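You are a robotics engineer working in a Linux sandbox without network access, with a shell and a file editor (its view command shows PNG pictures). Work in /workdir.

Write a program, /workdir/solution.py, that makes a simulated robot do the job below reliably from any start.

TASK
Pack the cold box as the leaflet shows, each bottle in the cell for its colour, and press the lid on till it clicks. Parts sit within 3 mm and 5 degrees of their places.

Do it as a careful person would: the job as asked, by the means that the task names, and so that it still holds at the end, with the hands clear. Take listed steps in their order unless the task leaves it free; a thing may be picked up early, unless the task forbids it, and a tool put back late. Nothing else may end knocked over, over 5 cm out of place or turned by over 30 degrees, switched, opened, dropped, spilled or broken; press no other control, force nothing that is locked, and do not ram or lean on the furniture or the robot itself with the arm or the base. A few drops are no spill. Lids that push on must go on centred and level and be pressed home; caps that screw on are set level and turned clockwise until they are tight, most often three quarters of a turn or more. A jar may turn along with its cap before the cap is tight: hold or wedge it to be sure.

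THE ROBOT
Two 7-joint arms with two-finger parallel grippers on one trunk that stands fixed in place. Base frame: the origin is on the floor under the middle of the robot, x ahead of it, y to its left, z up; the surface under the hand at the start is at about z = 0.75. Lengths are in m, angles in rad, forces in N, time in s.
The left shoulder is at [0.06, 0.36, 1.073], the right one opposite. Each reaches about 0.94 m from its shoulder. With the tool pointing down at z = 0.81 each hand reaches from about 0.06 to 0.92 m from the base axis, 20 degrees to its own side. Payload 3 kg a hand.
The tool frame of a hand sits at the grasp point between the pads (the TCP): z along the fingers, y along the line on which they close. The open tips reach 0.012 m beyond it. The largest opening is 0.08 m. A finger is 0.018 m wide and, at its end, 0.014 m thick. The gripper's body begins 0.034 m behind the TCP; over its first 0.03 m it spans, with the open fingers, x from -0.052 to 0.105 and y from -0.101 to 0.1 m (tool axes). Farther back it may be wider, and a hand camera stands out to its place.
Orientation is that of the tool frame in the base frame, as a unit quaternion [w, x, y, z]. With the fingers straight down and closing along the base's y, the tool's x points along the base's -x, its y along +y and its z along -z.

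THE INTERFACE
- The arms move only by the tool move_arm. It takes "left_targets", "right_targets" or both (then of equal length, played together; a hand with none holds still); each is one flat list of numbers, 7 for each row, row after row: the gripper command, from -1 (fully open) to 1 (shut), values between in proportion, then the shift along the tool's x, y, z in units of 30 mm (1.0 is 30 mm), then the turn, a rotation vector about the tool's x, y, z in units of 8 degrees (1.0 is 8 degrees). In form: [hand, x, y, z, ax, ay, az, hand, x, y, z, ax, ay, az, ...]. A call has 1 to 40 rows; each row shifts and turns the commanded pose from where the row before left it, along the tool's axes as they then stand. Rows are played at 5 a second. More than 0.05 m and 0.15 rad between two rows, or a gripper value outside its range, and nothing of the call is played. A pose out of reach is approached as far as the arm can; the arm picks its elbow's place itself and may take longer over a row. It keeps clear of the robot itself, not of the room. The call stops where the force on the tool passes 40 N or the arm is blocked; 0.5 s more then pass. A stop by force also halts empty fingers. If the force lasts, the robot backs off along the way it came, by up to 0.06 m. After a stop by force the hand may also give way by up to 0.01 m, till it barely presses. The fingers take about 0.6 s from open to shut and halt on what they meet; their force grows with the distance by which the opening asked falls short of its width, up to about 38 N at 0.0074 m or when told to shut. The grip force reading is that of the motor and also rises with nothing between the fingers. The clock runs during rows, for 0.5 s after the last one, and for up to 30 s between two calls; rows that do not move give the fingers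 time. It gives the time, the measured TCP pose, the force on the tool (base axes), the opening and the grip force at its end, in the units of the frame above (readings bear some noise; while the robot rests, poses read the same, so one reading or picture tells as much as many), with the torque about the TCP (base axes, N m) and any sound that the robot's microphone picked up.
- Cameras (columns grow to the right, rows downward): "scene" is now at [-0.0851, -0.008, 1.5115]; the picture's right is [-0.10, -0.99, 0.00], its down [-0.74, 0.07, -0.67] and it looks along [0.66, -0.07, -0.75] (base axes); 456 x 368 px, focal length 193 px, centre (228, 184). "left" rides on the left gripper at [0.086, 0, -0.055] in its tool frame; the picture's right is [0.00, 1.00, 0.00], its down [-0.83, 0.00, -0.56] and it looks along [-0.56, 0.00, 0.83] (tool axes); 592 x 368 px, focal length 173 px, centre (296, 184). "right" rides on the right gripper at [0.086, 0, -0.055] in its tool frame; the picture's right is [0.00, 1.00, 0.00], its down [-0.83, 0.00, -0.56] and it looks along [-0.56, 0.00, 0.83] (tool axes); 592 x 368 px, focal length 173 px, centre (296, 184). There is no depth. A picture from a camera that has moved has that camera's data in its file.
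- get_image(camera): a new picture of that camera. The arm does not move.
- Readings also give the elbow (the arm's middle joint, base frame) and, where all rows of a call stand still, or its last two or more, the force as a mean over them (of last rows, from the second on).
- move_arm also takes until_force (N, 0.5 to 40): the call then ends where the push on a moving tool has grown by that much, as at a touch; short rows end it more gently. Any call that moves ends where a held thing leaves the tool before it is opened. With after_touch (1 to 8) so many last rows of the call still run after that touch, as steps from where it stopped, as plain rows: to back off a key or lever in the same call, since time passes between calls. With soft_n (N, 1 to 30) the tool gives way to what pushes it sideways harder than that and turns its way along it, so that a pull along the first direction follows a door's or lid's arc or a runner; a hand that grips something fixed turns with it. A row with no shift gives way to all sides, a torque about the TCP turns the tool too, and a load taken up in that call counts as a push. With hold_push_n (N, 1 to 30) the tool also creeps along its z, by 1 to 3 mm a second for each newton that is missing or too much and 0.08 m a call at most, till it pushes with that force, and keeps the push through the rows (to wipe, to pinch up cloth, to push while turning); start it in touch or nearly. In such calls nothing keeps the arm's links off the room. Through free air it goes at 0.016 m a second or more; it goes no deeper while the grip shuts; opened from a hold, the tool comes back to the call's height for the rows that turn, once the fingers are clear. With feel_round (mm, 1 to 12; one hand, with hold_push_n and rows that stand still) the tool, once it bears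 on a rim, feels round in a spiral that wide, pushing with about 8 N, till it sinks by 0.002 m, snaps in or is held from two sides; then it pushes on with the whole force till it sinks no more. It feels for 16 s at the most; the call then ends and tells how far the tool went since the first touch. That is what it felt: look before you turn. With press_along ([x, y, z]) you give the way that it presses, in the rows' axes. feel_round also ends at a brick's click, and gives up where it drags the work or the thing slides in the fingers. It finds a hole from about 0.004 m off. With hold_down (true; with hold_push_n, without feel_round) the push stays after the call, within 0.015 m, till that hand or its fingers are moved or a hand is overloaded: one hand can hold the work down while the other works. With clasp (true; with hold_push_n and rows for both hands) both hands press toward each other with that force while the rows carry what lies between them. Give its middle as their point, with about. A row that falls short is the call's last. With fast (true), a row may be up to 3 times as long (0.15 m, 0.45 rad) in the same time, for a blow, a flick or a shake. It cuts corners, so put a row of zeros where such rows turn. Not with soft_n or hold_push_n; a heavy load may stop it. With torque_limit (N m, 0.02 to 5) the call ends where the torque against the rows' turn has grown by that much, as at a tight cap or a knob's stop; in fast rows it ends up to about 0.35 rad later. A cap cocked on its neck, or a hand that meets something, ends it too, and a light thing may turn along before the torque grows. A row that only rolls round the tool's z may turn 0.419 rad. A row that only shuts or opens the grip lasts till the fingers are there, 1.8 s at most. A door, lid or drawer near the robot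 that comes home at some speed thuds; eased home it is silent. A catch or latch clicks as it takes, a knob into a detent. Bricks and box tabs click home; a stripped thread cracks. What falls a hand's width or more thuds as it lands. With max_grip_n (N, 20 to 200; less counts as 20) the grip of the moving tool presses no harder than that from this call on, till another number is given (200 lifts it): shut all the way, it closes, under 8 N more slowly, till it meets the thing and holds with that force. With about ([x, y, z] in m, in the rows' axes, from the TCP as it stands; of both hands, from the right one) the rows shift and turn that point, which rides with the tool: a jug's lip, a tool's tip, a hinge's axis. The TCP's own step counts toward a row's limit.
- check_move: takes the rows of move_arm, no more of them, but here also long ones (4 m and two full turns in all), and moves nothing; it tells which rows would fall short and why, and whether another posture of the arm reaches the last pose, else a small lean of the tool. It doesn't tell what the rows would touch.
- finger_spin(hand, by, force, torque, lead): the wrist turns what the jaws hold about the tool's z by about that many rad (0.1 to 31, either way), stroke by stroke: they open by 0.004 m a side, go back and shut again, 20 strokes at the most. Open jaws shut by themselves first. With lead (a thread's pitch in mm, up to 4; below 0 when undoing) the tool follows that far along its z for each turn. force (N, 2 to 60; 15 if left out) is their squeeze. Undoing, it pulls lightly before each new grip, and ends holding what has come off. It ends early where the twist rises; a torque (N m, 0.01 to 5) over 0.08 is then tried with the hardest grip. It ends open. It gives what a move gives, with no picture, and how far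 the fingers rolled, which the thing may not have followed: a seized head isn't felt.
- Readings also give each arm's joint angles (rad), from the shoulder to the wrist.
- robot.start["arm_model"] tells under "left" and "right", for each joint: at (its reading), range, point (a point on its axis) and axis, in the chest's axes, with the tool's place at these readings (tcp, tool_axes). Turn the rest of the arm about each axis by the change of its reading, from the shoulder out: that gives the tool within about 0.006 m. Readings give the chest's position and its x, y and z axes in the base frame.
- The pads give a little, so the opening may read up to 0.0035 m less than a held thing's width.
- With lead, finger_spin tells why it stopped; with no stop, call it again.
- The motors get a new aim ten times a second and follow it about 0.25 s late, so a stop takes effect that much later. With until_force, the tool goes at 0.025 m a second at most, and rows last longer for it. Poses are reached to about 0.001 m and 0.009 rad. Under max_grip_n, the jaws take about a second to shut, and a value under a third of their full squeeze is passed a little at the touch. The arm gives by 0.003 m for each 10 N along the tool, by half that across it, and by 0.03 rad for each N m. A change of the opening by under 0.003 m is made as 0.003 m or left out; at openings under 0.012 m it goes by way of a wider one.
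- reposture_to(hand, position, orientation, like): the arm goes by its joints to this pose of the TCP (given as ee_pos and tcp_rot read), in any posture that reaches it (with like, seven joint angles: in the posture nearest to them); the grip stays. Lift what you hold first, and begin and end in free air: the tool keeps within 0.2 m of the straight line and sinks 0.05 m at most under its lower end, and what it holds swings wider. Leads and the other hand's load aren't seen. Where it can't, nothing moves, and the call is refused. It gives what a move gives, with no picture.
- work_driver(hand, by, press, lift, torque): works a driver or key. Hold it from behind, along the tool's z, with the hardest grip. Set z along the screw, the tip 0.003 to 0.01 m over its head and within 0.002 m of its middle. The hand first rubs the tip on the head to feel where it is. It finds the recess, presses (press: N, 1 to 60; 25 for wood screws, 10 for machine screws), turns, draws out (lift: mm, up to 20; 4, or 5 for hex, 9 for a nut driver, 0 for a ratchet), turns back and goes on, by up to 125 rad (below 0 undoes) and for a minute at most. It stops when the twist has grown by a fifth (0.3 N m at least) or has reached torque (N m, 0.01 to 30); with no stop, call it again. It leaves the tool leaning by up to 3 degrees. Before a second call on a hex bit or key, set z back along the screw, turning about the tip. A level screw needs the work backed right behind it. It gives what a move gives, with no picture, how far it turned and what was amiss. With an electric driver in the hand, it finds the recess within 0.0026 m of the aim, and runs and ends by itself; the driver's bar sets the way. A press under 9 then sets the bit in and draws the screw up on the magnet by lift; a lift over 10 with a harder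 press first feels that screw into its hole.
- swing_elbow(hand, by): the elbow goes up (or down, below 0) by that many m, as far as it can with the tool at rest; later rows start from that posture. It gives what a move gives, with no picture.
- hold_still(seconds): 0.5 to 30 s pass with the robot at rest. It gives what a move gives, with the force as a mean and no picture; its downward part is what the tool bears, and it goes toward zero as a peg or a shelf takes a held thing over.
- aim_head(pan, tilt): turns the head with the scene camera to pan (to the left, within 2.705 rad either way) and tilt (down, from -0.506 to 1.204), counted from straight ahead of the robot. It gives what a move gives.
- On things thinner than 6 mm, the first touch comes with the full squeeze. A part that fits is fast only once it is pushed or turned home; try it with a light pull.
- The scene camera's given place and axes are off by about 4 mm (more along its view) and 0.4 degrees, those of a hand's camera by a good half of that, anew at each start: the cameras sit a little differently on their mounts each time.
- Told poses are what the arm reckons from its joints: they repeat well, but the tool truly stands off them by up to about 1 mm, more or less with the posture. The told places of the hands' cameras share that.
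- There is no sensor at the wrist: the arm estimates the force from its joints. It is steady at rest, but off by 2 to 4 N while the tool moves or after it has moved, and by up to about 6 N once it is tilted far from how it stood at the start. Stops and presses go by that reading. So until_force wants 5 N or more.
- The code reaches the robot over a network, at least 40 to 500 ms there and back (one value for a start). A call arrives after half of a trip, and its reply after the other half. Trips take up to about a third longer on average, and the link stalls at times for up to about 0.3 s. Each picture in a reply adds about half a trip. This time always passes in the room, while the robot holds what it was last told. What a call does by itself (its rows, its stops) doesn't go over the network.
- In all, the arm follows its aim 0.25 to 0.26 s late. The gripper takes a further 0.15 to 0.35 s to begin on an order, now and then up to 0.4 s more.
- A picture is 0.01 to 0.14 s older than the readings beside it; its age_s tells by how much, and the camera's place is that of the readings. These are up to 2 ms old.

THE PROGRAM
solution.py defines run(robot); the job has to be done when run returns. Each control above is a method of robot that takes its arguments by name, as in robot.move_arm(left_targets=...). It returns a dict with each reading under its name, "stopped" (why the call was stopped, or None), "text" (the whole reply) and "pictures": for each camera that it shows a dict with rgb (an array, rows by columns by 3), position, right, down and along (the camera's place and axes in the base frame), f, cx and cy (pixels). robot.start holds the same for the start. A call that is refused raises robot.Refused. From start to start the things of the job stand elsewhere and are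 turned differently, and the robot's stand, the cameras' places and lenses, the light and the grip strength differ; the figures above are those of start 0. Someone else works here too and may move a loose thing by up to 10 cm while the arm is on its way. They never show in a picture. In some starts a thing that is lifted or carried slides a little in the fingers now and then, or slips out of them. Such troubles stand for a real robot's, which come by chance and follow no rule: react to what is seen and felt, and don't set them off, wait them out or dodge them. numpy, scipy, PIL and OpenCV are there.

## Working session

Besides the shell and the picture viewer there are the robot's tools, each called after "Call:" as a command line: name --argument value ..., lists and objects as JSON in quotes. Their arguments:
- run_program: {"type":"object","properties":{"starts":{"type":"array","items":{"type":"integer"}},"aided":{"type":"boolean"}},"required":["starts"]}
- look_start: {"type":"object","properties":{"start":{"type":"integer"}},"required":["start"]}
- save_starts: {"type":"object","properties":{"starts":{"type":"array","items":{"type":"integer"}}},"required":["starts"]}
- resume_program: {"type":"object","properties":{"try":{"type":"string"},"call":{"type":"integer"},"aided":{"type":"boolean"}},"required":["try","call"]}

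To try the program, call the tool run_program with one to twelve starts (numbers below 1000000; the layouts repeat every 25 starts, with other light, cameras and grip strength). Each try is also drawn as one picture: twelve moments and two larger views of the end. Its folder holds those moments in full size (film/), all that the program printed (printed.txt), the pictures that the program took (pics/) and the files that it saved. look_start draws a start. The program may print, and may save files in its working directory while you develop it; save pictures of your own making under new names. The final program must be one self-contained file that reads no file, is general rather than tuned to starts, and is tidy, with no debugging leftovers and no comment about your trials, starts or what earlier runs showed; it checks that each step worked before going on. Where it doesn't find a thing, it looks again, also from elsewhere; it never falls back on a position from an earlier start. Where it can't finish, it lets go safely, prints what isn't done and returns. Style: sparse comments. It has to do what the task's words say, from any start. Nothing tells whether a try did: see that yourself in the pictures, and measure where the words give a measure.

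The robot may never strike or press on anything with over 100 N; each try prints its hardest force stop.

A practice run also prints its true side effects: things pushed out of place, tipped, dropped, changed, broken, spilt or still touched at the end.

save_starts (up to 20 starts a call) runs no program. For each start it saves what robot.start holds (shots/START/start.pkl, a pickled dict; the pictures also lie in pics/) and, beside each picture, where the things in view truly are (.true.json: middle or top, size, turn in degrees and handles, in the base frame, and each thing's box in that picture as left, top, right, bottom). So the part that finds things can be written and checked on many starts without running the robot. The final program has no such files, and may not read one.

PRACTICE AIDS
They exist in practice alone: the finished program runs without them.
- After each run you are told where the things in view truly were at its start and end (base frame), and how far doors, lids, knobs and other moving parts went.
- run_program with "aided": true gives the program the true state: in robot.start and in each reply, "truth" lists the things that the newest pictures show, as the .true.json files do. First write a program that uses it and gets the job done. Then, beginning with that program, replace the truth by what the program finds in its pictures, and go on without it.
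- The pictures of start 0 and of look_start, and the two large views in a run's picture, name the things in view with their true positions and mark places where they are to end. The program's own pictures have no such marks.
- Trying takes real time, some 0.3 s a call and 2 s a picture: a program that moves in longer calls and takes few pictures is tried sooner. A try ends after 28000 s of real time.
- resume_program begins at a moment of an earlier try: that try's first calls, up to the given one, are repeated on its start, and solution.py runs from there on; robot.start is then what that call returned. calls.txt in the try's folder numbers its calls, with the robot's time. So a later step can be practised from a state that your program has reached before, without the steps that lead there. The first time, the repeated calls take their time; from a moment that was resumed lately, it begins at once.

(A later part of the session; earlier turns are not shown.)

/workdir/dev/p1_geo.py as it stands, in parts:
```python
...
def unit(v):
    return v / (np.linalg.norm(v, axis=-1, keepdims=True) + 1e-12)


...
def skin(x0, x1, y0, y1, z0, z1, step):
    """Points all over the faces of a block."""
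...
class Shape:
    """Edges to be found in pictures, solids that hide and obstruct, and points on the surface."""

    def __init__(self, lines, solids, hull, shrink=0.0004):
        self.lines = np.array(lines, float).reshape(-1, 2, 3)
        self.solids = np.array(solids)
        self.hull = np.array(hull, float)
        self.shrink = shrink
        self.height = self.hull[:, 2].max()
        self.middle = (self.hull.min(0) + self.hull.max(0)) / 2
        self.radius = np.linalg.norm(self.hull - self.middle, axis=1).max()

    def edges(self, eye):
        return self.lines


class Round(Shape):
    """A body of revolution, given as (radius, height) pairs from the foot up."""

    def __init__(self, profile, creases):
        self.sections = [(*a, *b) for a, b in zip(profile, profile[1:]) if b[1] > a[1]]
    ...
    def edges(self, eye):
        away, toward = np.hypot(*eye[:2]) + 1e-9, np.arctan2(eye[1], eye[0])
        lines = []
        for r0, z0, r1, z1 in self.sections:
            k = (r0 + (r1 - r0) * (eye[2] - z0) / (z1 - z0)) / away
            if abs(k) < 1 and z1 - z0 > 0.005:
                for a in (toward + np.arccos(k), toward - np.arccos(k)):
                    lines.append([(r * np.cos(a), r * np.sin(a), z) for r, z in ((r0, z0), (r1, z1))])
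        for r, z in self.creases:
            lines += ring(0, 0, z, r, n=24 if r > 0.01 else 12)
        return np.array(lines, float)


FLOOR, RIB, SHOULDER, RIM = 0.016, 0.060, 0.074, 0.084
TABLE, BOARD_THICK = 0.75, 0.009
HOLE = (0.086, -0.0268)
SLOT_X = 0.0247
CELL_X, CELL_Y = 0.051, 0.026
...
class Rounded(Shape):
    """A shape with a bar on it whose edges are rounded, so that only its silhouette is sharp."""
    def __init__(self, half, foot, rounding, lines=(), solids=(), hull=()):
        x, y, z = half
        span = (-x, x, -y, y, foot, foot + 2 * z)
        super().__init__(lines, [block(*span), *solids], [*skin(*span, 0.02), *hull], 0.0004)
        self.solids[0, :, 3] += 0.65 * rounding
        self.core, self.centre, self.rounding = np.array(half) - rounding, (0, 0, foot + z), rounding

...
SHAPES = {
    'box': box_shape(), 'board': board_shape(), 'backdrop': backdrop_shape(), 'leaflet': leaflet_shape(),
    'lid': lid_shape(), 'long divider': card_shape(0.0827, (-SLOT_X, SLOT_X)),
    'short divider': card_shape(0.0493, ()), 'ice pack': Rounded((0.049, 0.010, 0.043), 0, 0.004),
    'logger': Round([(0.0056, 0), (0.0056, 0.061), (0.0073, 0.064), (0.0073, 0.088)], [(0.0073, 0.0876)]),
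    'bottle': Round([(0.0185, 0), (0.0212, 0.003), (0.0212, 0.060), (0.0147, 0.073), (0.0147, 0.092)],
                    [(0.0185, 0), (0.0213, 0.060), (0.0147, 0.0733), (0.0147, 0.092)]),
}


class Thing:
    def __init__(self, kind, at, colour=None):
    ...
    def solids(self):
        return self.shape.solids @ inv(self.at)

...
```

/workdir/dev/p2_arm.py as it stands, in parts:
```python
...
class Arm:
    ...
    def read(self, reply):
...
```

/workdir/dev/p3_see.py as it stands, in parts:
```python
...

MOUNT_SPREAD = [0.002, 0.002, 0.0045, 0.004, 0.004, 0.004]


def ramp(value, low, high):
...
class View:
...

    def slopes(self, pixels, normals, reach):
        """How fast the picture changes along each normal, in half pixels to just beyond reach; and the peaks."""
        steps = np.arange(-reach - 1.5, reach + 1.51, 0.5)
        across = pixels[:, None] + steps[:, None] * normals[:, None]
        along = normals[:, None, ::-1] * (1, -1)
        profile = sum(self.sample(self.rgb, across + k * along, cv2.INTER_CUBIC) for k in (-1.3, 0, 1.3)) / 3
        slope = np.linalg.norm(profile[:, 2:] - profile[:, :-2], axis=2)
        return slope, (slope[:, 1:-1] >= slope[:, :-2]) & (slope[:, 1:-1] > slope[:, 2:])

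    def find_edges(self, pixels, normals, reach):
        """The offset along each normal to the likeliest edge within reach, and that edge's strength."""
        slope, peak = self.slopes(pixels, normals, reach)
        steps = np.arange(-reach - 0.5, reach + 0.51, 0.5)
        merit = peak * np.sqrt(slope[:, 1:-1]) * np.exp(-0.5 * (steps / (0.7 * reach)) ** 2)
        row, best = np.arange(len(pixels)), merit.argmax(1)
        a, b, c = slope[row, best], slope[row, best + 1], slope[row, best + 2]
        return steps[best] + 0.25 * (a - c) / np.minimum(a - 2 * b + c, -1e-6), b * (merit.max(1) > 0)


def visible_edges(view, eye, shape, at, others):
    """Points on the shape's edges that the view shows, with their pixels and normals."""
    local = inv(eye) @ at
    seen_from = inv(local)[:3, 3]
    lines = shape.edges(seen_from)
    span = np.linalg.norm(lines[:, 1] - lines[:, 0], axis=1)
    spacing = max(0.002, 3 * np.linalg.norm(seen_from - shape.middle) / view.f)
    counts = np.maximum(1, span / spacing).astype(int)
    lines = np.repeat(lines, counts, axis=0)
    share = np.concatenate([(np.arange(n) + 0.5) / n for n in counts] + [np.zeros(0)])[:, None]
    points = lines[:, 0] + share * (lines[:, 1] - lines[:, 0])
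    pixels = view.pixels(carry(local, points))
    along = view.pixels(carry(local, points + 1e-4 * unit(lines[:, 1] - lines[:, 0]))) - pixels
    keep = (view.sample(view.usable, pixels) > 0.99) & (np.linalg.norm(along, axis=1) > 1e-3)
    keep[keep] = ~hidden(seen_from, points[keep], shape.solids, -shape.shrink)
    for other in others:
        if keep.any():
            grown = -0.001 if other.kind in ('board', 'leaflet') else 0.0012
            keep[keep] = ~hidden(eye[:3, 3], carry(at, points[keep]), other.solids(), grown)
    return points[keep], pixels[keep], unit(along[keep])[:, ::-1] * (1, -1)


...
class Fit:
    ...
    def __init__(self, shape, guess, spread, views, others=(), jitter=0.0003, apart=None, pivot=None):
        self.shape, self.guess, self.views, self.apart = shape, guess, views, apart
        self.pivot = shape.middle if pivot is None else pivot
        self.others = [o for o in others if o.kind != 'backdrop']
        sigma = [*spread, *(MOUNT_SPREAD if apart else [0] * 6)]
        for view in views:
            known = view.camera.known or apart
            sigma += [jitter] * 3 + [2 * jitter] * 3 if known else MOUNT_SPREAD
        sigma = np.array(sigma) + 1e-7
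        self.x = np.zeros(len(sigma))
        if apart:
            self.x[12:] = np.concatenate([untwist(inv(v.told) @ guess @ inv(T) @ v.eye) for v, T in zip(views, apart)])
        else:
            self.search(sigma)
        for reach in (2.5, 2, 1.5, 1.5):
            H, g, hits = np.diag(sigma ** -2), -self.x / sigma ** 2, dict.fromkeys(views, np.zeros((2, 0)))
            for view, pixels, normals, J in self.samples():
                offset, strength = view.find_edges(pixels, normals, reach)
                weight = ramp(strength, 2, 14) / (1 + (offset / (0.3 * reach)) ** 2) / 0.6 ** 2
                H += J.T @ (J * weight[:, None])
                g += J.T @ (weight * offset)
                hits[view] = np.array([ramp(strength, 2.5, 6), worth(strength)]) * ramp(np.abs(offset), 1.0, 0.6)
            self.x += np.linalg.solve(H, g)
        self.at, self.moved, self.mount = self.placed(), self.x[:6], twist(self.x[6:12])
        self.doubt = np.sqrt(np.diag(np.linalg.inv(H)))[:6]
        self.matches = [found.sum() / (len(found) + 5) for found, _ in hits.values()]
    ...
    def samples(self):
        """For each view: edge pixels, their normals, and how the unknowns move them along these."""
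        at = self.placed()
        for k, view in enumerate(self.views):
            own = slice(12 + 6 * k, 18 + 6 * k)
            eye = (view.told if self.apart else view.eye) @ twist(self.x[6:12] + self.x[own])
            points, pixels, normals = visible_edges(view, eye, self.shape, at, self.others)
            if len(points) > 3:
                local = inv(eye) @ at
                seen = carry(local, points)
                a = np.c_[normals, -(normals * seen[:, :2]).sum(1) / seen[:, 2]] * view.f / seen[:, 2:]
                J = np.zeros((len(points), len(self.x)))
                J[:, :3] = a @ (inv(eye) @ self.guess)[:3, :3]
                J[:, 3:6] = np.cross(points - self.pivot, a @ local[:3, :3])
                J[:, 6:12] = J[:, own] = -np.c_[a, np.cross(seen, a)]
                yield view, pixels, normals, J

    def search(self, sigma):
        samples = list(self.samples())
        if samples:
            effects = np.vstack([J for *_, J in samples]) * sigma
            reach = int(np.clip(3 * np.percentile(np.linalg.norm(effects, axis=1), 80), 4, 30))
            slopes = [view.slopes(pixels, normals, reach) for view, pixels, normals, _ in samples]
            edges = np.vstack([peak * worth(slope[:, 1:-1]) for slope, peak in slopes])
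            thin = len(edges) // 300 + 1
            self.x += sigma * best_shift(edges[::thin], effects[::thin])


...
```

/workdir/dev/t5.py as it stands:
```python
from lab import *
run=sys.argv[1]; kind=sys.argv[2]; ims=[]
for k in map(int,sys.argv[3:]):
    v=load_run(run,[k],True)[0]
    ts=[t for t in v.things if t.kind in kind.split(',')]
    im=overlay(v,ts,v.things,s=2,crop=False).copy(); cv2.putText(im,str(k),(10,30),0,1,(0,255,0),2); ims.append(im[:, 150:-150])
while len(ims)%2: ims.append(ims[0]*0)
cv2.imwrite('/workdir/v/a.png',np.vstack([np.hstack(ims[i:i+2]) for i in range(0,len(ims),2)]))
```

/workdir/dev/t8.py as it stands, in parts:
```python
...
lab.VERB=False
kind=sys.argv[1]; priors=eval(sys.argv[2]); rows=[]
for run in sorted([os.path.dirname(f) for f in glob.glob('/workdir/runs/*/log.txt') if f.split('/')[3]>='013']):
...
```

```bash
cd /workdir/dev; python - <<'EOF'
def sub(f,a,b,n=1):
    s=open(f).read(); assert s.count(a)>=1,(f,a); open(f,'w').write(s.replace(a,b) if n==0 else s.replace(a,b,n))
sub('p1_geo.py',"""[*skin(*span, 0.02), *hull], 0.0004)
        self.solids[0, :, 3] += 0.65 * rounding
""","""[*skin(*span, 0.02), *hull],
                         np.array([[0.65 * rounding]] + [[0.0004]] * len(solids)))
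""")
sub('p1_geo.py',"Rounded((0.049, 0.010, 0.043), 0, 0.004)","Rounded((0.049, 0.010, 0.043), 0, 0.0055)")
EOF
python t8.py 'ice pack' '[(.0005,.0005,.008),(.001,.001,.025),(.002,.001,.04)]' v | tail -32;  python t8.py 'bottle' '[(.0005,.0005,.008),(.001,.001,.025),(.003,.003,.06)]' v; python t8.py 'logger' '[(.0005,.0005,.008),(.001,.001,.025),(.003,.003,.06)]'; python t8.py 'lid' '[(.0005,.0005,.008),(.001,.001,.025),(.003,.003,.06)]' v
```

```text
015_start29 30 op 20 tilt 0 [-0.8  1.1] [-0.5  0.5] [-0.4  0.1] [-0.4 -0. ] [2. 2. 1.]
015_start29 33 op 20 tilt 0 [-0.5  0.5] [-0.1 -0.1] [-0.  -0.9] [-0.  -0.9] [4. 7. 7.]
015_start29 34 op 20 tilt 0 [-0.9  0.5] [-0.5 -0.1] [-0.4 -1.1] [0.2 0.1] [ 8. 15. 46.]
015_start31 32 op 20 tilt 0 [-4.1  0.8] [-4.4  0.1] [-4.4 -0.2] [-4.3 -0.1] [-7. -5. -7.]
015_start31 33 op 20 tilt 1 [-3.6  0.4] [-4.2 -0.3] [-4.3 -0.4] [-4.2 -0.4] [ -9. -10. -10.]
015_start31 35 op 20 tilt 2 [-3.9  1.1] [-4.   0.6] [-3.9  0.5] [-3.8  0.7] [-4. -3. -7.]
015_start31 37 op 20 tilt 3 [-5.3 -0.3] [-4.3  0.4] [-4.1  0.2] [-3.8  0.3] [15. 24. 20.]
015_start31 39 op 20 tilt 4 [-5.1  0.5] [-4.4  1.1] [-4.3  1.1] [-4.3  1. ] [11. 19. 23.]
015_start31 41 op 20 tilt 1 [-3.8  1.4] [-4.  1.] [-4.   1.1] [-4.   1.2] [ -6.  -9. -12.]
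015_start31 43 op 20 tilt 0 [-3.7  0.9] [-4.4  0.2] [-4.7  0.1] [-4.7  0.3] [-12. -24. -28.]
015_start31 46 op 20 tilt 2 [-1.5  1.1] [-1.5  0.1] [-1.5 -0. ] [-1.5  0. ] [ -7.  -9. -10.]
015_start31 47 op 20 tilt 2 [-2.2  0.9] [-2.   0.7] [-2.6 -0.2] [-2.4 -0.2] [  2. -17. -15.]
015_start31 49 op 20 tilt 1 [-2.2  1.1] [-2.   0.5] [-0.9 -0.4] [-0.9 -0.4] [-1. 17. 18.]
015_start31 51 op 20 tilt 0 [-3.8  0.9] [-2.4  0.9] [-2.1  0.2] [-2.   0.1] [15. 33. 35.]
015_start31 53 op 20 tilt 0 [-4.1  1.5] [-2.5  1.6] [-2.1  0.8] [-2.1  0.7] [18. 39. 41.]
015_start31 55 op 20 tilt 0 [-4.8  0.8] [-3.3  1. ] [-2.8  0.1] [-2.8  0. ] [18. 40. 42.]
015_start31 57 op 20 tilt 2 [-6.2  1.5] [-3.5  1.6] [-2.8  0.3] [-2.6  0.9] [33. 67. 80.]
015_start33 32 op 20 tilt 0 [0.  0.8] [0.1 0.5] [0.1 0.3] [0.1 0.4] [3. 5. 5.]
015_start33 33 op 20 tilt 0 [-0.7  1.2] [-0.5  1. ] [-0.5  0.8] [-0.5  0.8] [4. 6. 6.]
015_start33 36 op 20 tilt 1 [-0.3  0.8] [-0.2  0.4] [-0.2  0.2] [-0.2  0.3] [5. 8. 8.]
015_start33 37 op 20 tilt 1 [-0.4  0.6] [0.1 0.1] [ 0.2 -0.1] [1.  1.1] [ 6.  8. 42.]
015_start34 32 op 20 tilt 0 [-1.3  0.9] [-1.   0.3] [-0.8  0. ] [-0.8  0.1] [2. 9. 7.]
015_start34 33 op 20 tilt 0 [-1.5  0.1] [-1.  -0.5] [-0.8 -0.9] [-0.8 -0.9] [3. 8. 8.]
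015_start34 36 op 20 tilt 0 [-1.2  0.7] [-0.5  0.2] [-0.3 -0.1] [-0.5  0.5] [  2.   3. -14.]
015_start34 37 op 20 tilt 0 [-2.  1.] [-1.2  0.2] [-1.  -0.6] [-1.  -0.6] [ 5. 20. 21.]
015_start39 32 op 20 tilt 0 [-2.3  0.3] [-2.4 -0.2] [-1.8 -0.1] [-1.2  0.4] [ -4. -14. -29.]
015_start39 33 op 20 tilt 0 [-3.1  1. ] [-3.   0.5] [-2.6  0.9] [-0.4  0.4] [ -6. -20. -13.]
015_start39 36 op 20 tilt 0 [-1.7  1.8] [-0.9  1. ] [-0.5 -0.3] [-0.6 -0.1] [ 4. -7. -6.]
015_start39 37 op 20 tilt 1 [-1.3  1.8] [-0.8  1. ] [-1.  -0.1] [-0.9 -0.1] [  3. -11. -12.]
52
mean [[-2.0, 0.1, 0.8], [-1.5, 0.1, 0.4], [-1.3, 0.1, 0.0], [-1.2, 0.1, 0.1]]
rms [[2.4, 0.7, 0.9], [2.0, 0.7, 0.6], [1.9, 0.7, 0.5], [1.9, 0.7, 0.5]]
015_start29 45 op 29 tilt 1 [ 0.8 -0.4] [ 1.6 -0.7] [ 1.6 -0.7] [ 1.6 -0.6] [17. 22. 23.]
015_start29 46 op 29 tilt 1 [ 0.8 -0.3] [ 1.5 -0.7] [ 1.6 -0.6] [ 1.6 -0.6] [17. 22. 23.]
015_start29 49 op 29 tilt 1 [ 1.3 -0.3] [ 1.2 -0.5] [ 0.9 -0.3] [ 0.7 -0. ] [ 5. 10. 13.]
015_start29 50 op 29 tilt 1 [ 1.5 -0.3] [ 1.3 -0.4] [ 1.1 -0.1] [ 1. -0.] [ 6. 11. 13.]
015_start29 53 op 29 tilt 3 [-1.8  0.6] [-0.9 -0. ] [1.6 0.5] [1.9 0.3] [  0.   2. -13.]
015_start29 54 op 29 tilt 2 [-2.3  0.3] [-1.9  0.2] [1.2 0.4] [1.4 0.2] [-4. 10. -3.]
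015_start33 44 op 29 tilt 1 [ 1.1 -1. ] [ 2.  -1.7] [ 2.5 -1.6] [ 2.5 -1.6] [13. 25. 26.]
015_start33 45 op 29 tilt 0 [ 1.2 -1.5] [ 1.9 -2.2] [ 2.2 -2.2] [ 2.6 -2.1] [10. 18. 26.]
015_start34 44 op 29 tilt 1 [ 0.5 -1.3] [ 1.8 -1.2] [ 2.7 -1.2] [ 2.8 -1.3] [12. 24. 24.]
015_start34 45 op 29 tilt 1 [-0.1 -0.8] [ 1.2 -0.7] [ 2.1 -0.8] [ 2.5 -0.9] [13. 24. 25.]
015_start34 48 op 29 tilt 1 [ 0.6 -1.5] [ 0.7 -1.3] [ 0.5 -1. ] [ 0.4 -0.8] [ 8. 14. 17.]
015_start34 49 op 29 tilt 1 [ 1.3 -1.2] [ 1.3 -1. ] [ 1.  -0.5] [ 0.8 -0.3] [ 8. 16. 19.]
015_start39 44 op 29 tilt 1 [0.1 1.5] [0.6 0.2] [ 1.2 -0.3] [ 1.5 -0.5] [ 6.  2. -1.]
015_start39 45 op 29 tilt 0 [0.1 1.5] [0.4 0.3] [ 2.  -0.5] [ 2.4 -0.8] [7. 4. 2.]
015_start39 48 op 29 tilt 1 [-1.3  1. ] [-0.3  0. ] [ 0.1 -0.1] [ 0.2 -0.1] [16. 28. 30.]
015_start39 49 op 29 tilt 1 [-0.6  0.9] [ 0.3 -0. ] [ 1.  -0.2] [ 1.1 -0.2] [14. 33. 33.]
015_start39 52 op 29 tilt 0 [0.2 1.1] [ 0.5 -0. ] [ 1.  -0.2] [ 1.1 -0.2] [ 8. 19. 19.]
015_start39 53 op 29 tilt 1 [0.6 1.5] [0.6 0.6] [1.6 0.3] [1.7 0.1] [ 4. 19. 18.]
18
mean [[0.2, 0.4, -0.0], [0.8, -0.2, -0.5], [1.4, -0.2, -0.5], [1.5, -0.2, -0.5]]
rms [[1.1, 0.6, 1.1], [1.2, 0.6, 0.9], [1.6, 0.5, 0.8], [1.7, 0.5, 0.8]]
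18
mean [[-0.3, 0.4, 1.5], [-0.2, 0.4, 1.3], [0.5, 0.4, 0.6], [1.3, 0.4, -0.4]]
rms [[0.8, 0.6, 1.6], [0.8, 0.8, 1.5], [1.5, 0.8, 1.1], [3.3, 0.9, 1.1]]
013_start10 47 op 20 tilt 0 [-0.4  0.2] [-0.3  1.8] [0.4 1.9] [-1.3  4. ] [6. 6. 3.]
013_start10 48 op 26 tilt 1 [-0.1  0.2] [ 1.3 -0.3] [ 1.5 -0.4] [ 1.6 -0.4] [4. 3. 3.]
013_start12 47 op 20 tilt 0 [-2.5  0.4] [-3.   0.6] [-3.3  0.6] [-3.8  0.6] [-3. -3. -3.]
013_start12 48 op 25 tilt 0 [-2.3  0.3] [-1.7 -0.9] [-0.9 -0.9] [-0.3 -0.9] [-2. -2. -2.]
/013_start3 47 op 25 tilt 0 [ 0.1 -0.3] [-0.1  0.2] [0.1 0.2] [1.1 0.2] [ 8. 10.  8.]
/013_start3 48 op 26 tilt 0 [-0.6 -0.3] [-1.1 -0.5] [-1.1 -0.5] [-1.1 -0.5] [7. 7. 7.]
/013_start7 47 op 24 tilt 0 [-4.9  1. ] [-4.7 -0.1] [-4.  -0.1] [-3.2 -0.1] [-3. -3. -3.]
/013_start7 48 op 26 tilt 0 [-4.7  1. ] [-4.6 -0.6] [-4.2 -0.7] [ 0.5 -0.6] [-2. -3. -2.]
8
mean [[-1.9, -0.1, 0.3], [-1.8, 0.2, 0.0], [-1.5, 0.1, 0.0], [-0.8, 0.0, 0.3]]
rms [[2.7, 0.3, 0.6], [2.7, 0.7, 0.8], [2.5, 0.4, 0.8], [2.0, 0.3, 1.5]]
```

```bash
cd /workdir/dev; python - <<'EOF'
def sub(f,a,b,n=1):
    s=open(f).read(); assert s.count(a)>=1,(f,a); open(f,'w').write(s.replace(a,b) if n==0 else s.replace(a,b,n))
sub('p1_geo.py',"""    def edges(self, eye):
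        return self.lines

""","""    def edges(self, eye):
        return self.lines

    def outward(self, points):
        \"\"\"The way in which each edge point moves when the thing looks stouter than it is.\"\"\"
        return np.sign(points) * (0, 1, 0)

""")
sub('p1_geo.py',"""        return np.array(lines, float)


FLOOR""","""        return np.array(lines, float)

    def outward(self, points):
        return unit(points * (1, 1, 0))


FLOOR""")
sub('p3_see.py',"""        sigma = np.array(sigma) + 1e-7
""","""        sigma = np.array(sigma + [0 if shape is SHAPES['box'] else STOUTNESS]) + 1e-7
""")
sub('p3_see.py',"self.x[12:] = np.concatenate","self.x[12:-1] = np.concatenate")
sub('p3_see.py',"""                yield view, pixels, normals, J
""","""                J[:, -1] = (a @ local[:3, :3] * self.shape.outward(points)).sum(1)
                yield view, pixels + self.x[-1] * J[:, -1:] * normals, normals, J
""")
sub('p3_see.py',"""0.004, 0.004, 0.004]
""","""0.004, 0.004, 0.004]
STOUTNESS = 0.0005
""")
EOF
python t8.py 'ice pack' '[(.0005,.0005,.008),(.001,.001,.025),(.002,.001,.04)]' v | grep -E 'start31|start39|mean|rms';  python t8.py 'bottle' '[(.0005,.0005,.008),(.001,.001,.025),(.003,.003,.06)]'; python t8.py 'logger' '[(.0005,.0005,.008),(.001,.001,.025),(.003,.003,.06)]'; python t8.py 'lid' '[(.0005,.0005,.008),(.001,.001,.025),(.003,.003,.06)]' v; sed -i 's/^for r,hy in .*/for r,hy in ((.004,.01),(.005,.01),(.0055,.01),(.007,.01)):/' t9.py; python t9.py
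```

```text
015_start31 32 op 20 tilt 0 [-4.1  0.8] [-3.4  1.3] [-2.2  1.1] [-2.  1.] [ 9. 19. 18.]
015_start31 33 op 20 tilt 1 [-3.6  0.4] [-4.1 -0.3] [-2.2  1.5] [-2.2  1.5] [-8. 20. 23.]
015_start31 35 op 20 tilt 2 [-3.9  1.1] [-4.1  0.7] [-4.2  0.7] [-4.3  0.6] [-4. -7. -5.]
015_start31 37 op 20 tilt 3 [-5.3 -0.3] [-4.9  0.4] [-4.4  0.3] [-1.5 -0.1] [ 8. 23. 25.]
015_start31 39 op 20 tilt 4 [-5.1  0.5] [-4.6  1.3] [-4.4  1.1] [-4.2  1. ] [11. 19. 23.]
015_start31 41 op 20 tilt 1 [-3.8  1.4] [-4.  1.] [-4.2  1.2] [-4.2  1.2] [ -6. -11. -12.]
015_start31 43 op 20 tilt 0 [-3.7  0.9] [-4.2  0.3] [-4.8  0.1] [-5.1  0.3] [-10. -24. -28.]
015_start31 46 op 20 tilt 2 [-1.5  1.1] [-1.5  0.3] [-1.3 -0.1] [-1.3 -0.1] [ -7. -10. -11.]
015_start31 47 op 20 tilt 2 [-2.2  0.9] [-2.   0.7] [-1.9 -0.4] [-1.3 -0.7] [  1. -13. -11.]
015_start31 49 op 20 tilt 1 [-2.2  1.1] [-1.9  0.3] [-0.7 -0.5] [-0.7 -0.5] [ 5. 17. 17.]
015_start31 51 op 20 tilt 0 [-3.8  0.9] [-3.7  0.3] [-3.1  0.5] [-0.6 -0.2] [ 7. 30. 37.]
015_start31 53 op 20 tilt 0 [-4.1  1.5] [-3.4  1.9] [-3.3  1.1] [-0.6  0.4] [16. 36. 41.]
015_start31 55 op 20 tilt 0 [-4.8  0.8] [-4.2  1.2] [-4.   0.5] [-1.3 -0.4] [16. 36. 46.]
015_start31 57 op 20 tilt 2 [-6.2  1.5] [-5.3  1.8] [-3.8  1.4] [-4.   0.3] [24. 73. 71.]
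015_start39 32 op 20 tilt 0 [-2.3  0.3] [-1.8  0.6] [-0.9  0.9] [ 0.4 -0.7] [ 6. 19. -3.]
015_start39 33 op 20 tilt 0 [-3.1  1. ] [-2.7  0.8] [-1.6  0.5] [-0.6  0.6] [ -3. -10. -18.]
015_start39 36 op 20 tilt 0 [-1.7  1.8] [-1.3  1.8] [-1.2  1.6] [-2.6  1.1] [  4.   4. -30.]
015_start39 37 op 20 tilt 1 [-1.3  1.8] [-1.3  1.4] [-2.4  1. ] [-2.8  1.3] [  2. -25. -31.]
mean [[-2.0, 0.1, 0.8], [-1.8, 0.1, 0.5], [-1.3, 0.1, 0.2], [-1.1, 0.0, 0.1]]
rms [[2.4, 0.7, 0.9], [2.3, 0.7, 0.7], [1.9, 0.7, 0.7], [1.8, 0.7, 0.6]]
18
mean [[0.2, 0.4, -0.0], [0.1, -0.2, -0.4], [0.2, -0.2, -0.2], [-0.1, -0.2, 0.0]]
rms [[1.1, 0.6, 1.1], [1.2, 0.5, 0.9], [0.9, 0.5, 0.6], [0.8, 0.5, 0.6]]
18
mean [[-0.3, 0.4, 1.5], [-0.4, 0.3, 1.2], [-0.5, 0.3, 0.9], [-0.2, 0.4, 0.2]]
rms [[0.8, 0.6, 1.6], [0.9, 0.7, 1.4], [1.0, 0.7, 1.0], [1.3, 0.7, 0.8]]
013_start10 47 op 20 tilt 0 [-0.4  0.2] [-0.3  0.4] [-0.4  0.4] [-2.3  4.3] [6. 6. 3.]
013_start10 48 op 26 tilt 1 [-0.1  0.2] [ 1.  -0.2] [ 1.5 -0.4] [ 1.7 -0.4] [4. 3. 3.]
013_start12 47 op 20 tilt 0 [-2.5  0.4] [-2.6  0.5] [-2.7  0.5] [-3.4  0.6] [-3. -3. -3.]
013_start12 48 op 25 tilt 0 [-2.3  0.3] [-2.4 -0.7] [-2.  -0.7] [-0.9 -0.8] [-2. -2. -2.]
/013_start3 47 op 25 tilt 0 [ 0.1 -0.3] [-0.4 -0.7] [-0.4 -0.7] [-0.4 -0.7] [7. 7. 7.]
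/013_start3 48 op 26 tilt 0 [-0.6 -0.3] [-1.  -0.9] [-1.  -0.9] [-1.  -0.9] [8. 8. 8.]
/013_start7 47 op 24 tilt 0 [-4.9  1. ] [-5.   0.1] [-4.6  0. ] [-3.  -0.1] [-3. -3. -3.]
/013_start7 48 op 26 tilt 0 [-4.7  1. ] [-4.5  0.1] [-3.6 -0.1] [-0.4 -0.4] [-3. -2. -3.]
8
mean [[-1.9, -0.1, 0.3], [-1.9, 0.1, -0.2], [-1.7, 0.1, -0.2], [-1.2, -0.0, 0.2]]
rms [[2.7, 0.3, 0.6], [2.7, 0.6, 0.5], [2.5, 0.6, 0.5], [2.0, 0.4, 1.6]]
0.004 0.01 refit 23 [ 0.4 -0.4 -0.4] [0.5 0.4 3.5] 75.8 gauge 36 [0.8 0.1 2.5] [0.5 0.4 5.6] 51.9
0.005 0.01 refit 23 [ 0.   0.2 -1.5] [0.5 0.2 2.8] 74.3 gauge 36 [0.5 0.4 2. ] [0.5 0.3 5.6] 49.7
0.0055 0.01 refit 23 [-0.2  0.5 -1.6] [0.6 0.2 2.9] 72.9 gauge 36 [0.3 0.4 1. ] [0.5 0.4 5.6] 48.8
0.007 0.01 refit 23 [-0.8  0.3 -0.5] [0.9 0.3 3.2] 67.0 gauge 36 [-0.1  0.7 -0.3] [0.6 0.4 5.7] 45.2
```

```bash
cd /workdir/dev; python - <<'EOF'
def sub(f,a,b,n=1):
    s=open(f).read(); assert s.count(a)>=1,(f,a); open(f,'w').write(s.replace(a,b) if n==0 else s.replace(a,b,n))
sub('p1_geo.py',"0, 0.0055)","0, 0.0045)")
sub('p3_see.py',"def slopes(self, pixels, normals, reach):","def slopes(self, pixels, normals, reach, greys=1.0):")
sub('p3_see.py',"""        slope = np.linalg.norm(profile[:, 2:]""","""        profile = (2 - greys) * (profile - (1 - greys) * profile.mean(2, keepdims=True))
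        slope = np.linalg.norm(profile[:, 2:]""")
sub('p3_see.py',"def find_edges(self, pixels, normals, reach):","def find_edges(self, pixels, normals, reach, greys=1.0):")
sub('p3_see.py',"self.slopes(pixels, normals, reach)","self.slopes(pixels, normals, reach, greys)")
sub('p3_see.py',"view.find_edges(pixels, normals, reach)","view.find_edges(pixels, normals, reach, self.shape.greys)")
sub('p3_see.py',"view.slopes(pixels, normals, reach)","view.slopes(pixels, normals, reach, self.shape.greys)")
sub('p3_see.py',"counts = np.maximum(1, span / spacing).astype(int)","counts = np.maximum(np.where(span > 0.008, shape.fewest, 1), span / spacing).astype(int)")
sub('p1_geo.py',"""points on the surface.\"\"\"

""","""points on the surface.\"\"\"

    greys = 1.0
    fewest = 1

""")
EOF
sed -i 's/^kind=sys.argv\[1\];/kind=sys.argv[1]; SHAPES[kind].greys=float(os.environ.get("G",1)); SHAPES[kind].fewest=int(os.environ.get("F",1));/' t8.py
for gf in "1 1" "1 12" "0.1 1" "0.1 12" "0 12"; do set -- $gf; echo G $1 F $2; G=$1 F=$2 python t8.py 'ice pack' '[(.001,.001,.025),(.002,.001,.04)]' | tail -2; done; for g in 0.3 0.1; do for k in bottle logger; do echo $k $g; G=$g python t8.py $k '[(.001,.001,.025),(.003,.003,.06)]' | tail -2; done; done
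```

```text
G 1 F 1
mean [[-2.0, 0.1, 0.8], [-1.3, 0.0, 0.3], [-1.2, 0.0, 0.2]]
rms [[2.4, 0.7, 0.9], [1.7, 0.7, 0.6], [1.7, 0.7, 0.6]]
G 1 F 12
mean [[-2.0, 0.1, 0.8], [-1.1, 0.0, 0.1], [-1.0, 0.0, 0.1]]
rms [[2.4, 0.7, 0.9], [1.5, 0.7, 0.6], [1.5, 0.7, 0.5]]
G 0.1 F 1
mean [[-2.0, 0.1, 0.8], [-1.2, -0.1, -0.1], [-1.1, -0.1, -0.0]]
rms [[2.4, 0.7, 0.9], [1.7, 0.7, 0.4], [1.6, 0.7, 0.5]]
G 0.1 F 12
mean [[-2.0, 0.1, 0.8], [-0.9, -0.1, -0.2], [-0.9, -0.1, -0.1]]
rms [[2.4, 0.7, 0.9], [1.3, 0.7, 0.4], [1.3, 0.7, 0.4]]
G 0 F 12
mean [[-2.0, 0.1, 0.8], [-1.0, -0.1, -0.2], [-0.9, -0.1, -0.2]]
rms [[2.4, 0.7, 0.9], [1.4, 0.7, 0.5], [1.4, 0.7, 0.5]]
bottle 0.3
mean [[0.2, 0.4, -0.0], [0.1, -0.2, -0.2], [-0.2, -0.2, 0.1]]
rms [[1.1, 0.6, 1.1], [0.9, 0.5, 0.6], [0.9, 0.5, 0.6]]
logger 0.3
mean [[-0.3, 0.4, 1.5], [-0.4, 0.1, 0.9], [1.0, 0.0, -0.0]]
rms [[0.8, 0.6, 1.6], [0.9, 0.4, 1.1], [1.4, 0.5, 0.7]]
bottle 0.1
mean [[0.2, 0.4, -0.0], [0.1, -0.1, -0.2], [-0.3, -0.1, 0.1]]
rms [[1.1, 0.6, 1.1], [1.0, 0.5, 0.6], [0.9, 0.5, 0.5]]
logger 0.1
mean [[-0.3, 0.4, 1.5], [-0.4, -0.1, 0.8], [1.1, -0.1, -0.0]]
rms [[0.8, 0.6, 1.6], [0.9, 0.5, 1.1], [1.4, 0.6, 0.7]]
```

```bash
cd /workdir/dev; python - <<'EOF'
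def sub(f,a,b,n=1):
    s=open(f).read(); assert s.count(a)>=1,(f,a); open(f,'w').write(s.replace(a,b) if n==0 else s.replace(a,b,n))
sub('p1_geo.py',"0, 0.0045)","0, 0.005)")
sub('p1_geo.py',"""    greys = 1.0
    fewest = 1

""","""    greys = 1.0  # how much an edge in brightness counts beside one in colour
    fewest = 1  # the least number of points that are sought on a line

""")
sub('p1_geo.py',"""(0.0147, 0.092)]),
}
""","""(0.0147, 0.092)]),
}
SHAPES['ice pack'].greys, SHAPES['ice pack'].fewest = 0.1, 12
SHAPES['bottle'].greys = SHAPES['logger'].greys = 0.3
""")
EOF
sed -i 's/ SHAPES\[kind\].greys=float(os.environ.get("G",1)); SHAPES\[kind\].fewest=int(os.environ.get("F",1));//' t8.py
grep -E 'bottle yellow|PLAN yellow|refit yellow|TROUBLE|KEY.*reach' ../runs/015_start33/log.txt | head -12 | cut -c1-200; python t5.py 015_start33 'bottle,leaflet' 7 51 56 61
```

```text
 28.0 #17 v7 bottle yellow 0.792 0.922 [468.2 -55.8 12.6] 90.6
 28.0 #17 v7 bottle yellow 0.492 0.689 [204.4 127.6 35.8] 51.3
367.8 #172 v46 KEY left hand out of reach, approached as far as the arm can row 21 (row 21: the arm would meet the other arm; short by 0.009 m and 0.035 rad)
367.8 #172 v46 TROUBLE the left hand did not get through (out of reach)
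387.6 #181 v50 bottle yellow 0.804 0.896 [468.4 -55.7 11.9] 90.5
387.6 #181 v50 bottle yellow 0.461 0.536 [202.7 141.8 39.3] 38
387.6 #181 v50 PLAN yellow bottle left [0.0 0.0 86.5] lean 0 drop 0 cost 0.181 from [186.4 164.9 3.1] tilt 38 to [-1.4 25.2 16.6]
398.2 #184 v51 refit yellow bottle [49.4] 114 [2.4 0.1 -2.1 41.5 -0.3 0.0] 14 5.62 0.831
407.4 #189 v51 TROUBLE the fingers missed the yellow bottle
425.0 #198 v55 bottle yellow 0.808 0.894 [468.3 -55.7 12.2] 90.3
425.0 #198 v55 bottle yellow 0.459 0.662 [201.2 140.0 35.9] 35.5
425.0 #198 v55 PLAN yellow bottle left [0.0 0.0 86.5] lean 0 drop 0 cost 0.142 from [183.8 160.3 -1.6] tilt 35.5 to [-1.4 25.2 16.6]
```

View /workdir/v/a.png

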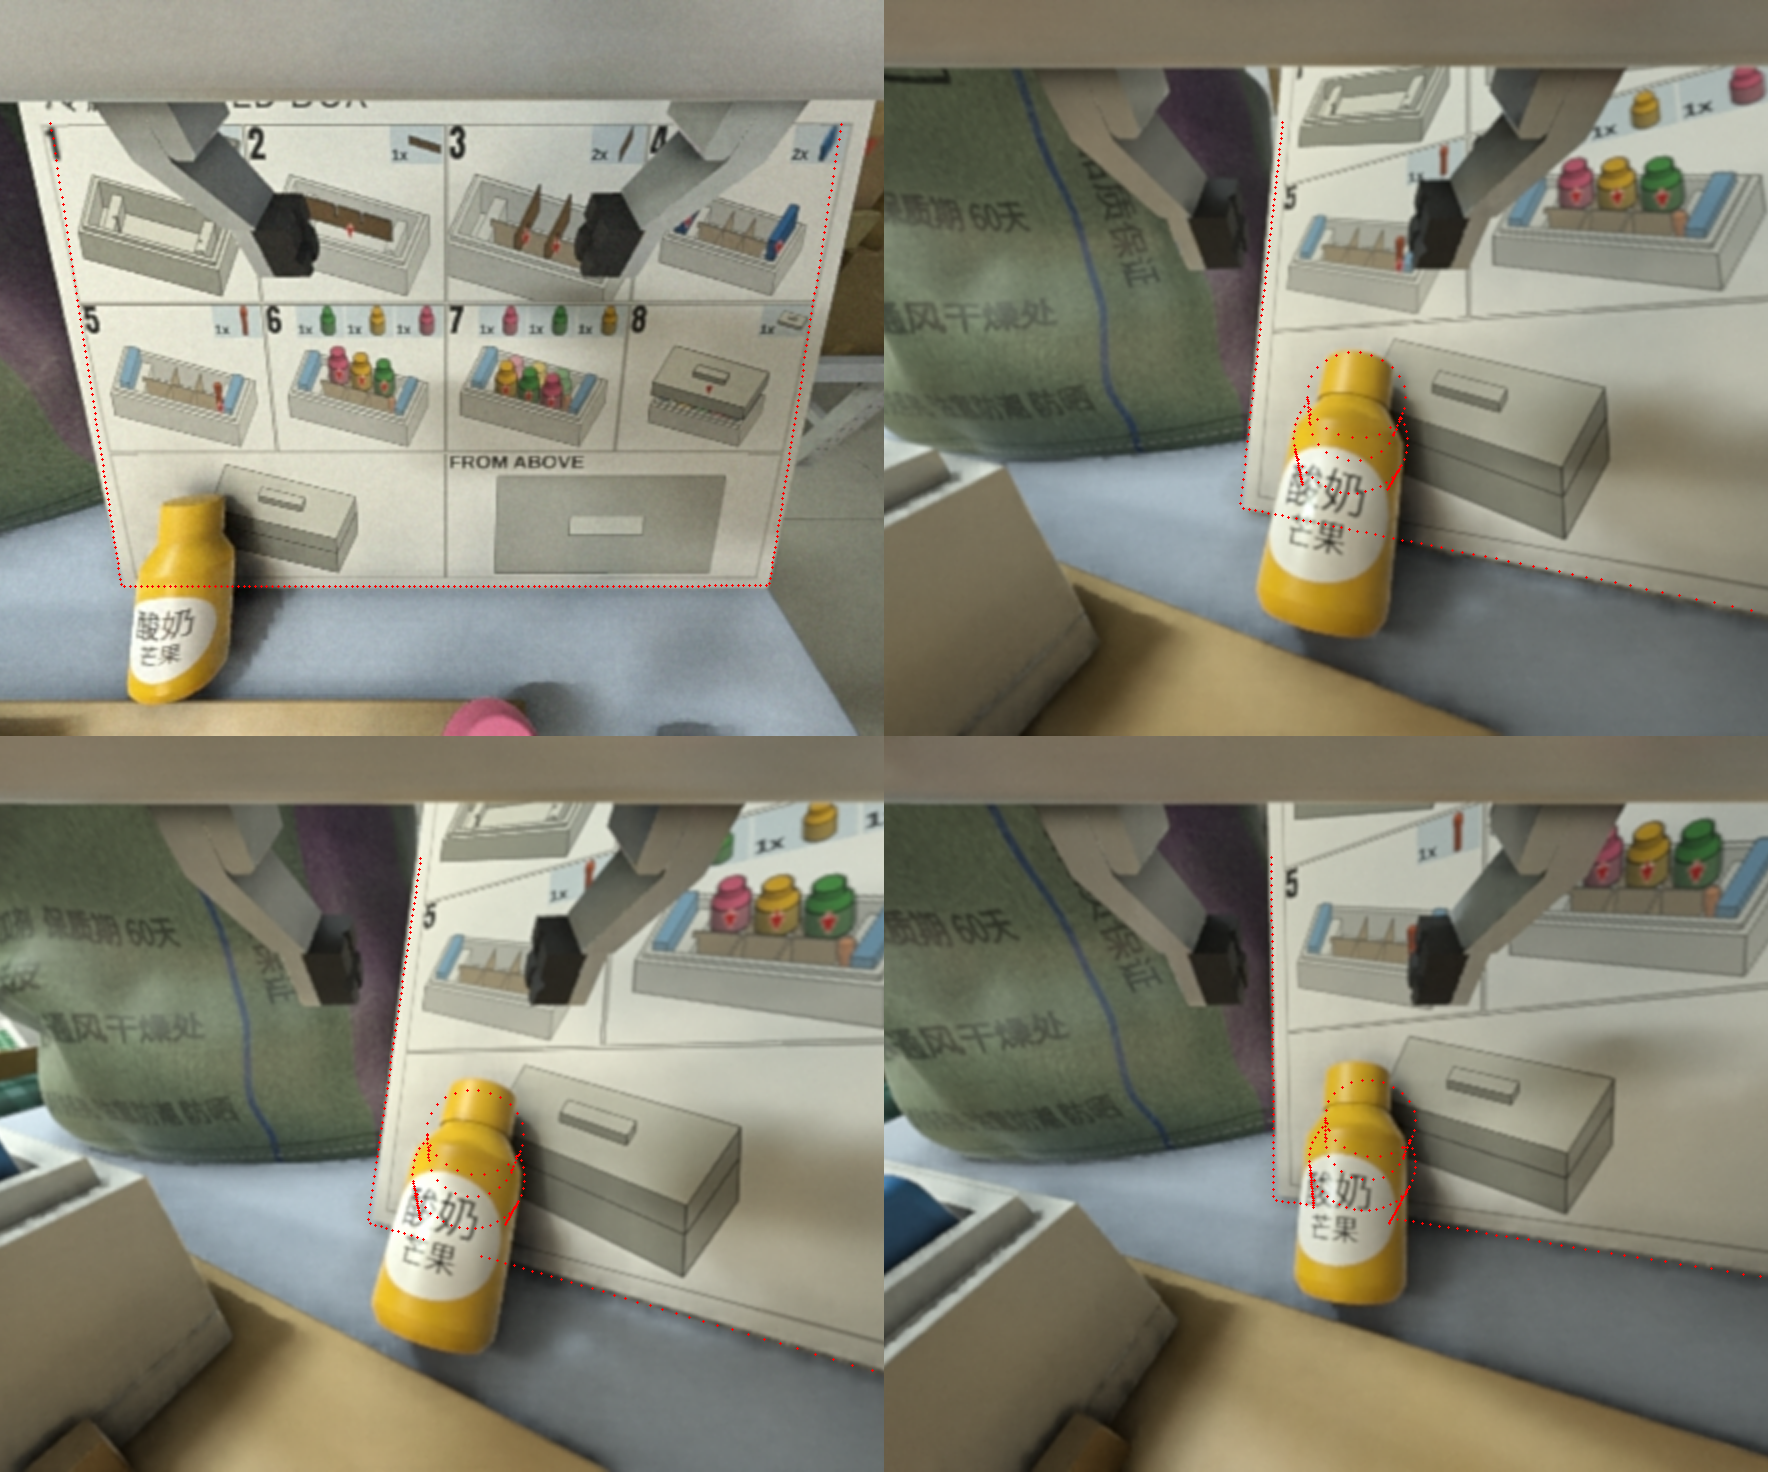

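```bash
cd /workdir; grep -B3 -E 'TROUBLE the left' runs/015_start33/log.txt | cut -c1-200; sed -n '172,174p' runs/015_start33/calls.txt | cut -c1-300; ls runs/015_start33/film; cat runs/015_start33/pics/$(ls runs/015_start33/pics | grep json | head -1) | head -30
```

```text
359.3 #171 v46    true [0.8 -0.3 0.0] tilt 0 span -0 boxerr [-1.0 -0.8 0.5 -4.8 -1.5 1.0]
359.3 #171 v46 STAGE yellow bottle left [0.0 0.0 86.5] lean 36 drop 0 cost 1.99 from [422.2 -55.1 13.0] tilt 90.6 to [280.0 50.0 0.0]
367.8 #172 v46 KEY left hand out of reach, approached as far as the arm can row 21 (row 21: the arm would meet the other arm; short by 0.009 m and 0.035 rad)
367.8 #172 v46 TROUBLE the left hand did not get through (out of reach)
172 367.8 s move_arm
173 374.5 s move_arm
174 378.8 s move_arm
00_0s.png
01_28s.png
02_56s.png
03_82s.png
04_106s.png
05_139s.png
06_168s.png
07_213s.png
08_272s.png
09_341s.png
10_422s.png
11_519s.png
{"position": [0.5116, 0.3053, 1.0834], "right": [0.0003, 1.0, 0.0006], "down": [0.8261, -0.0006, 0.5634], "along": [0.5634, 0.0002, -0.8261], "f": 172.9, "cx": 296.0, "cy": 184.0, "age_s": 0.028}
```

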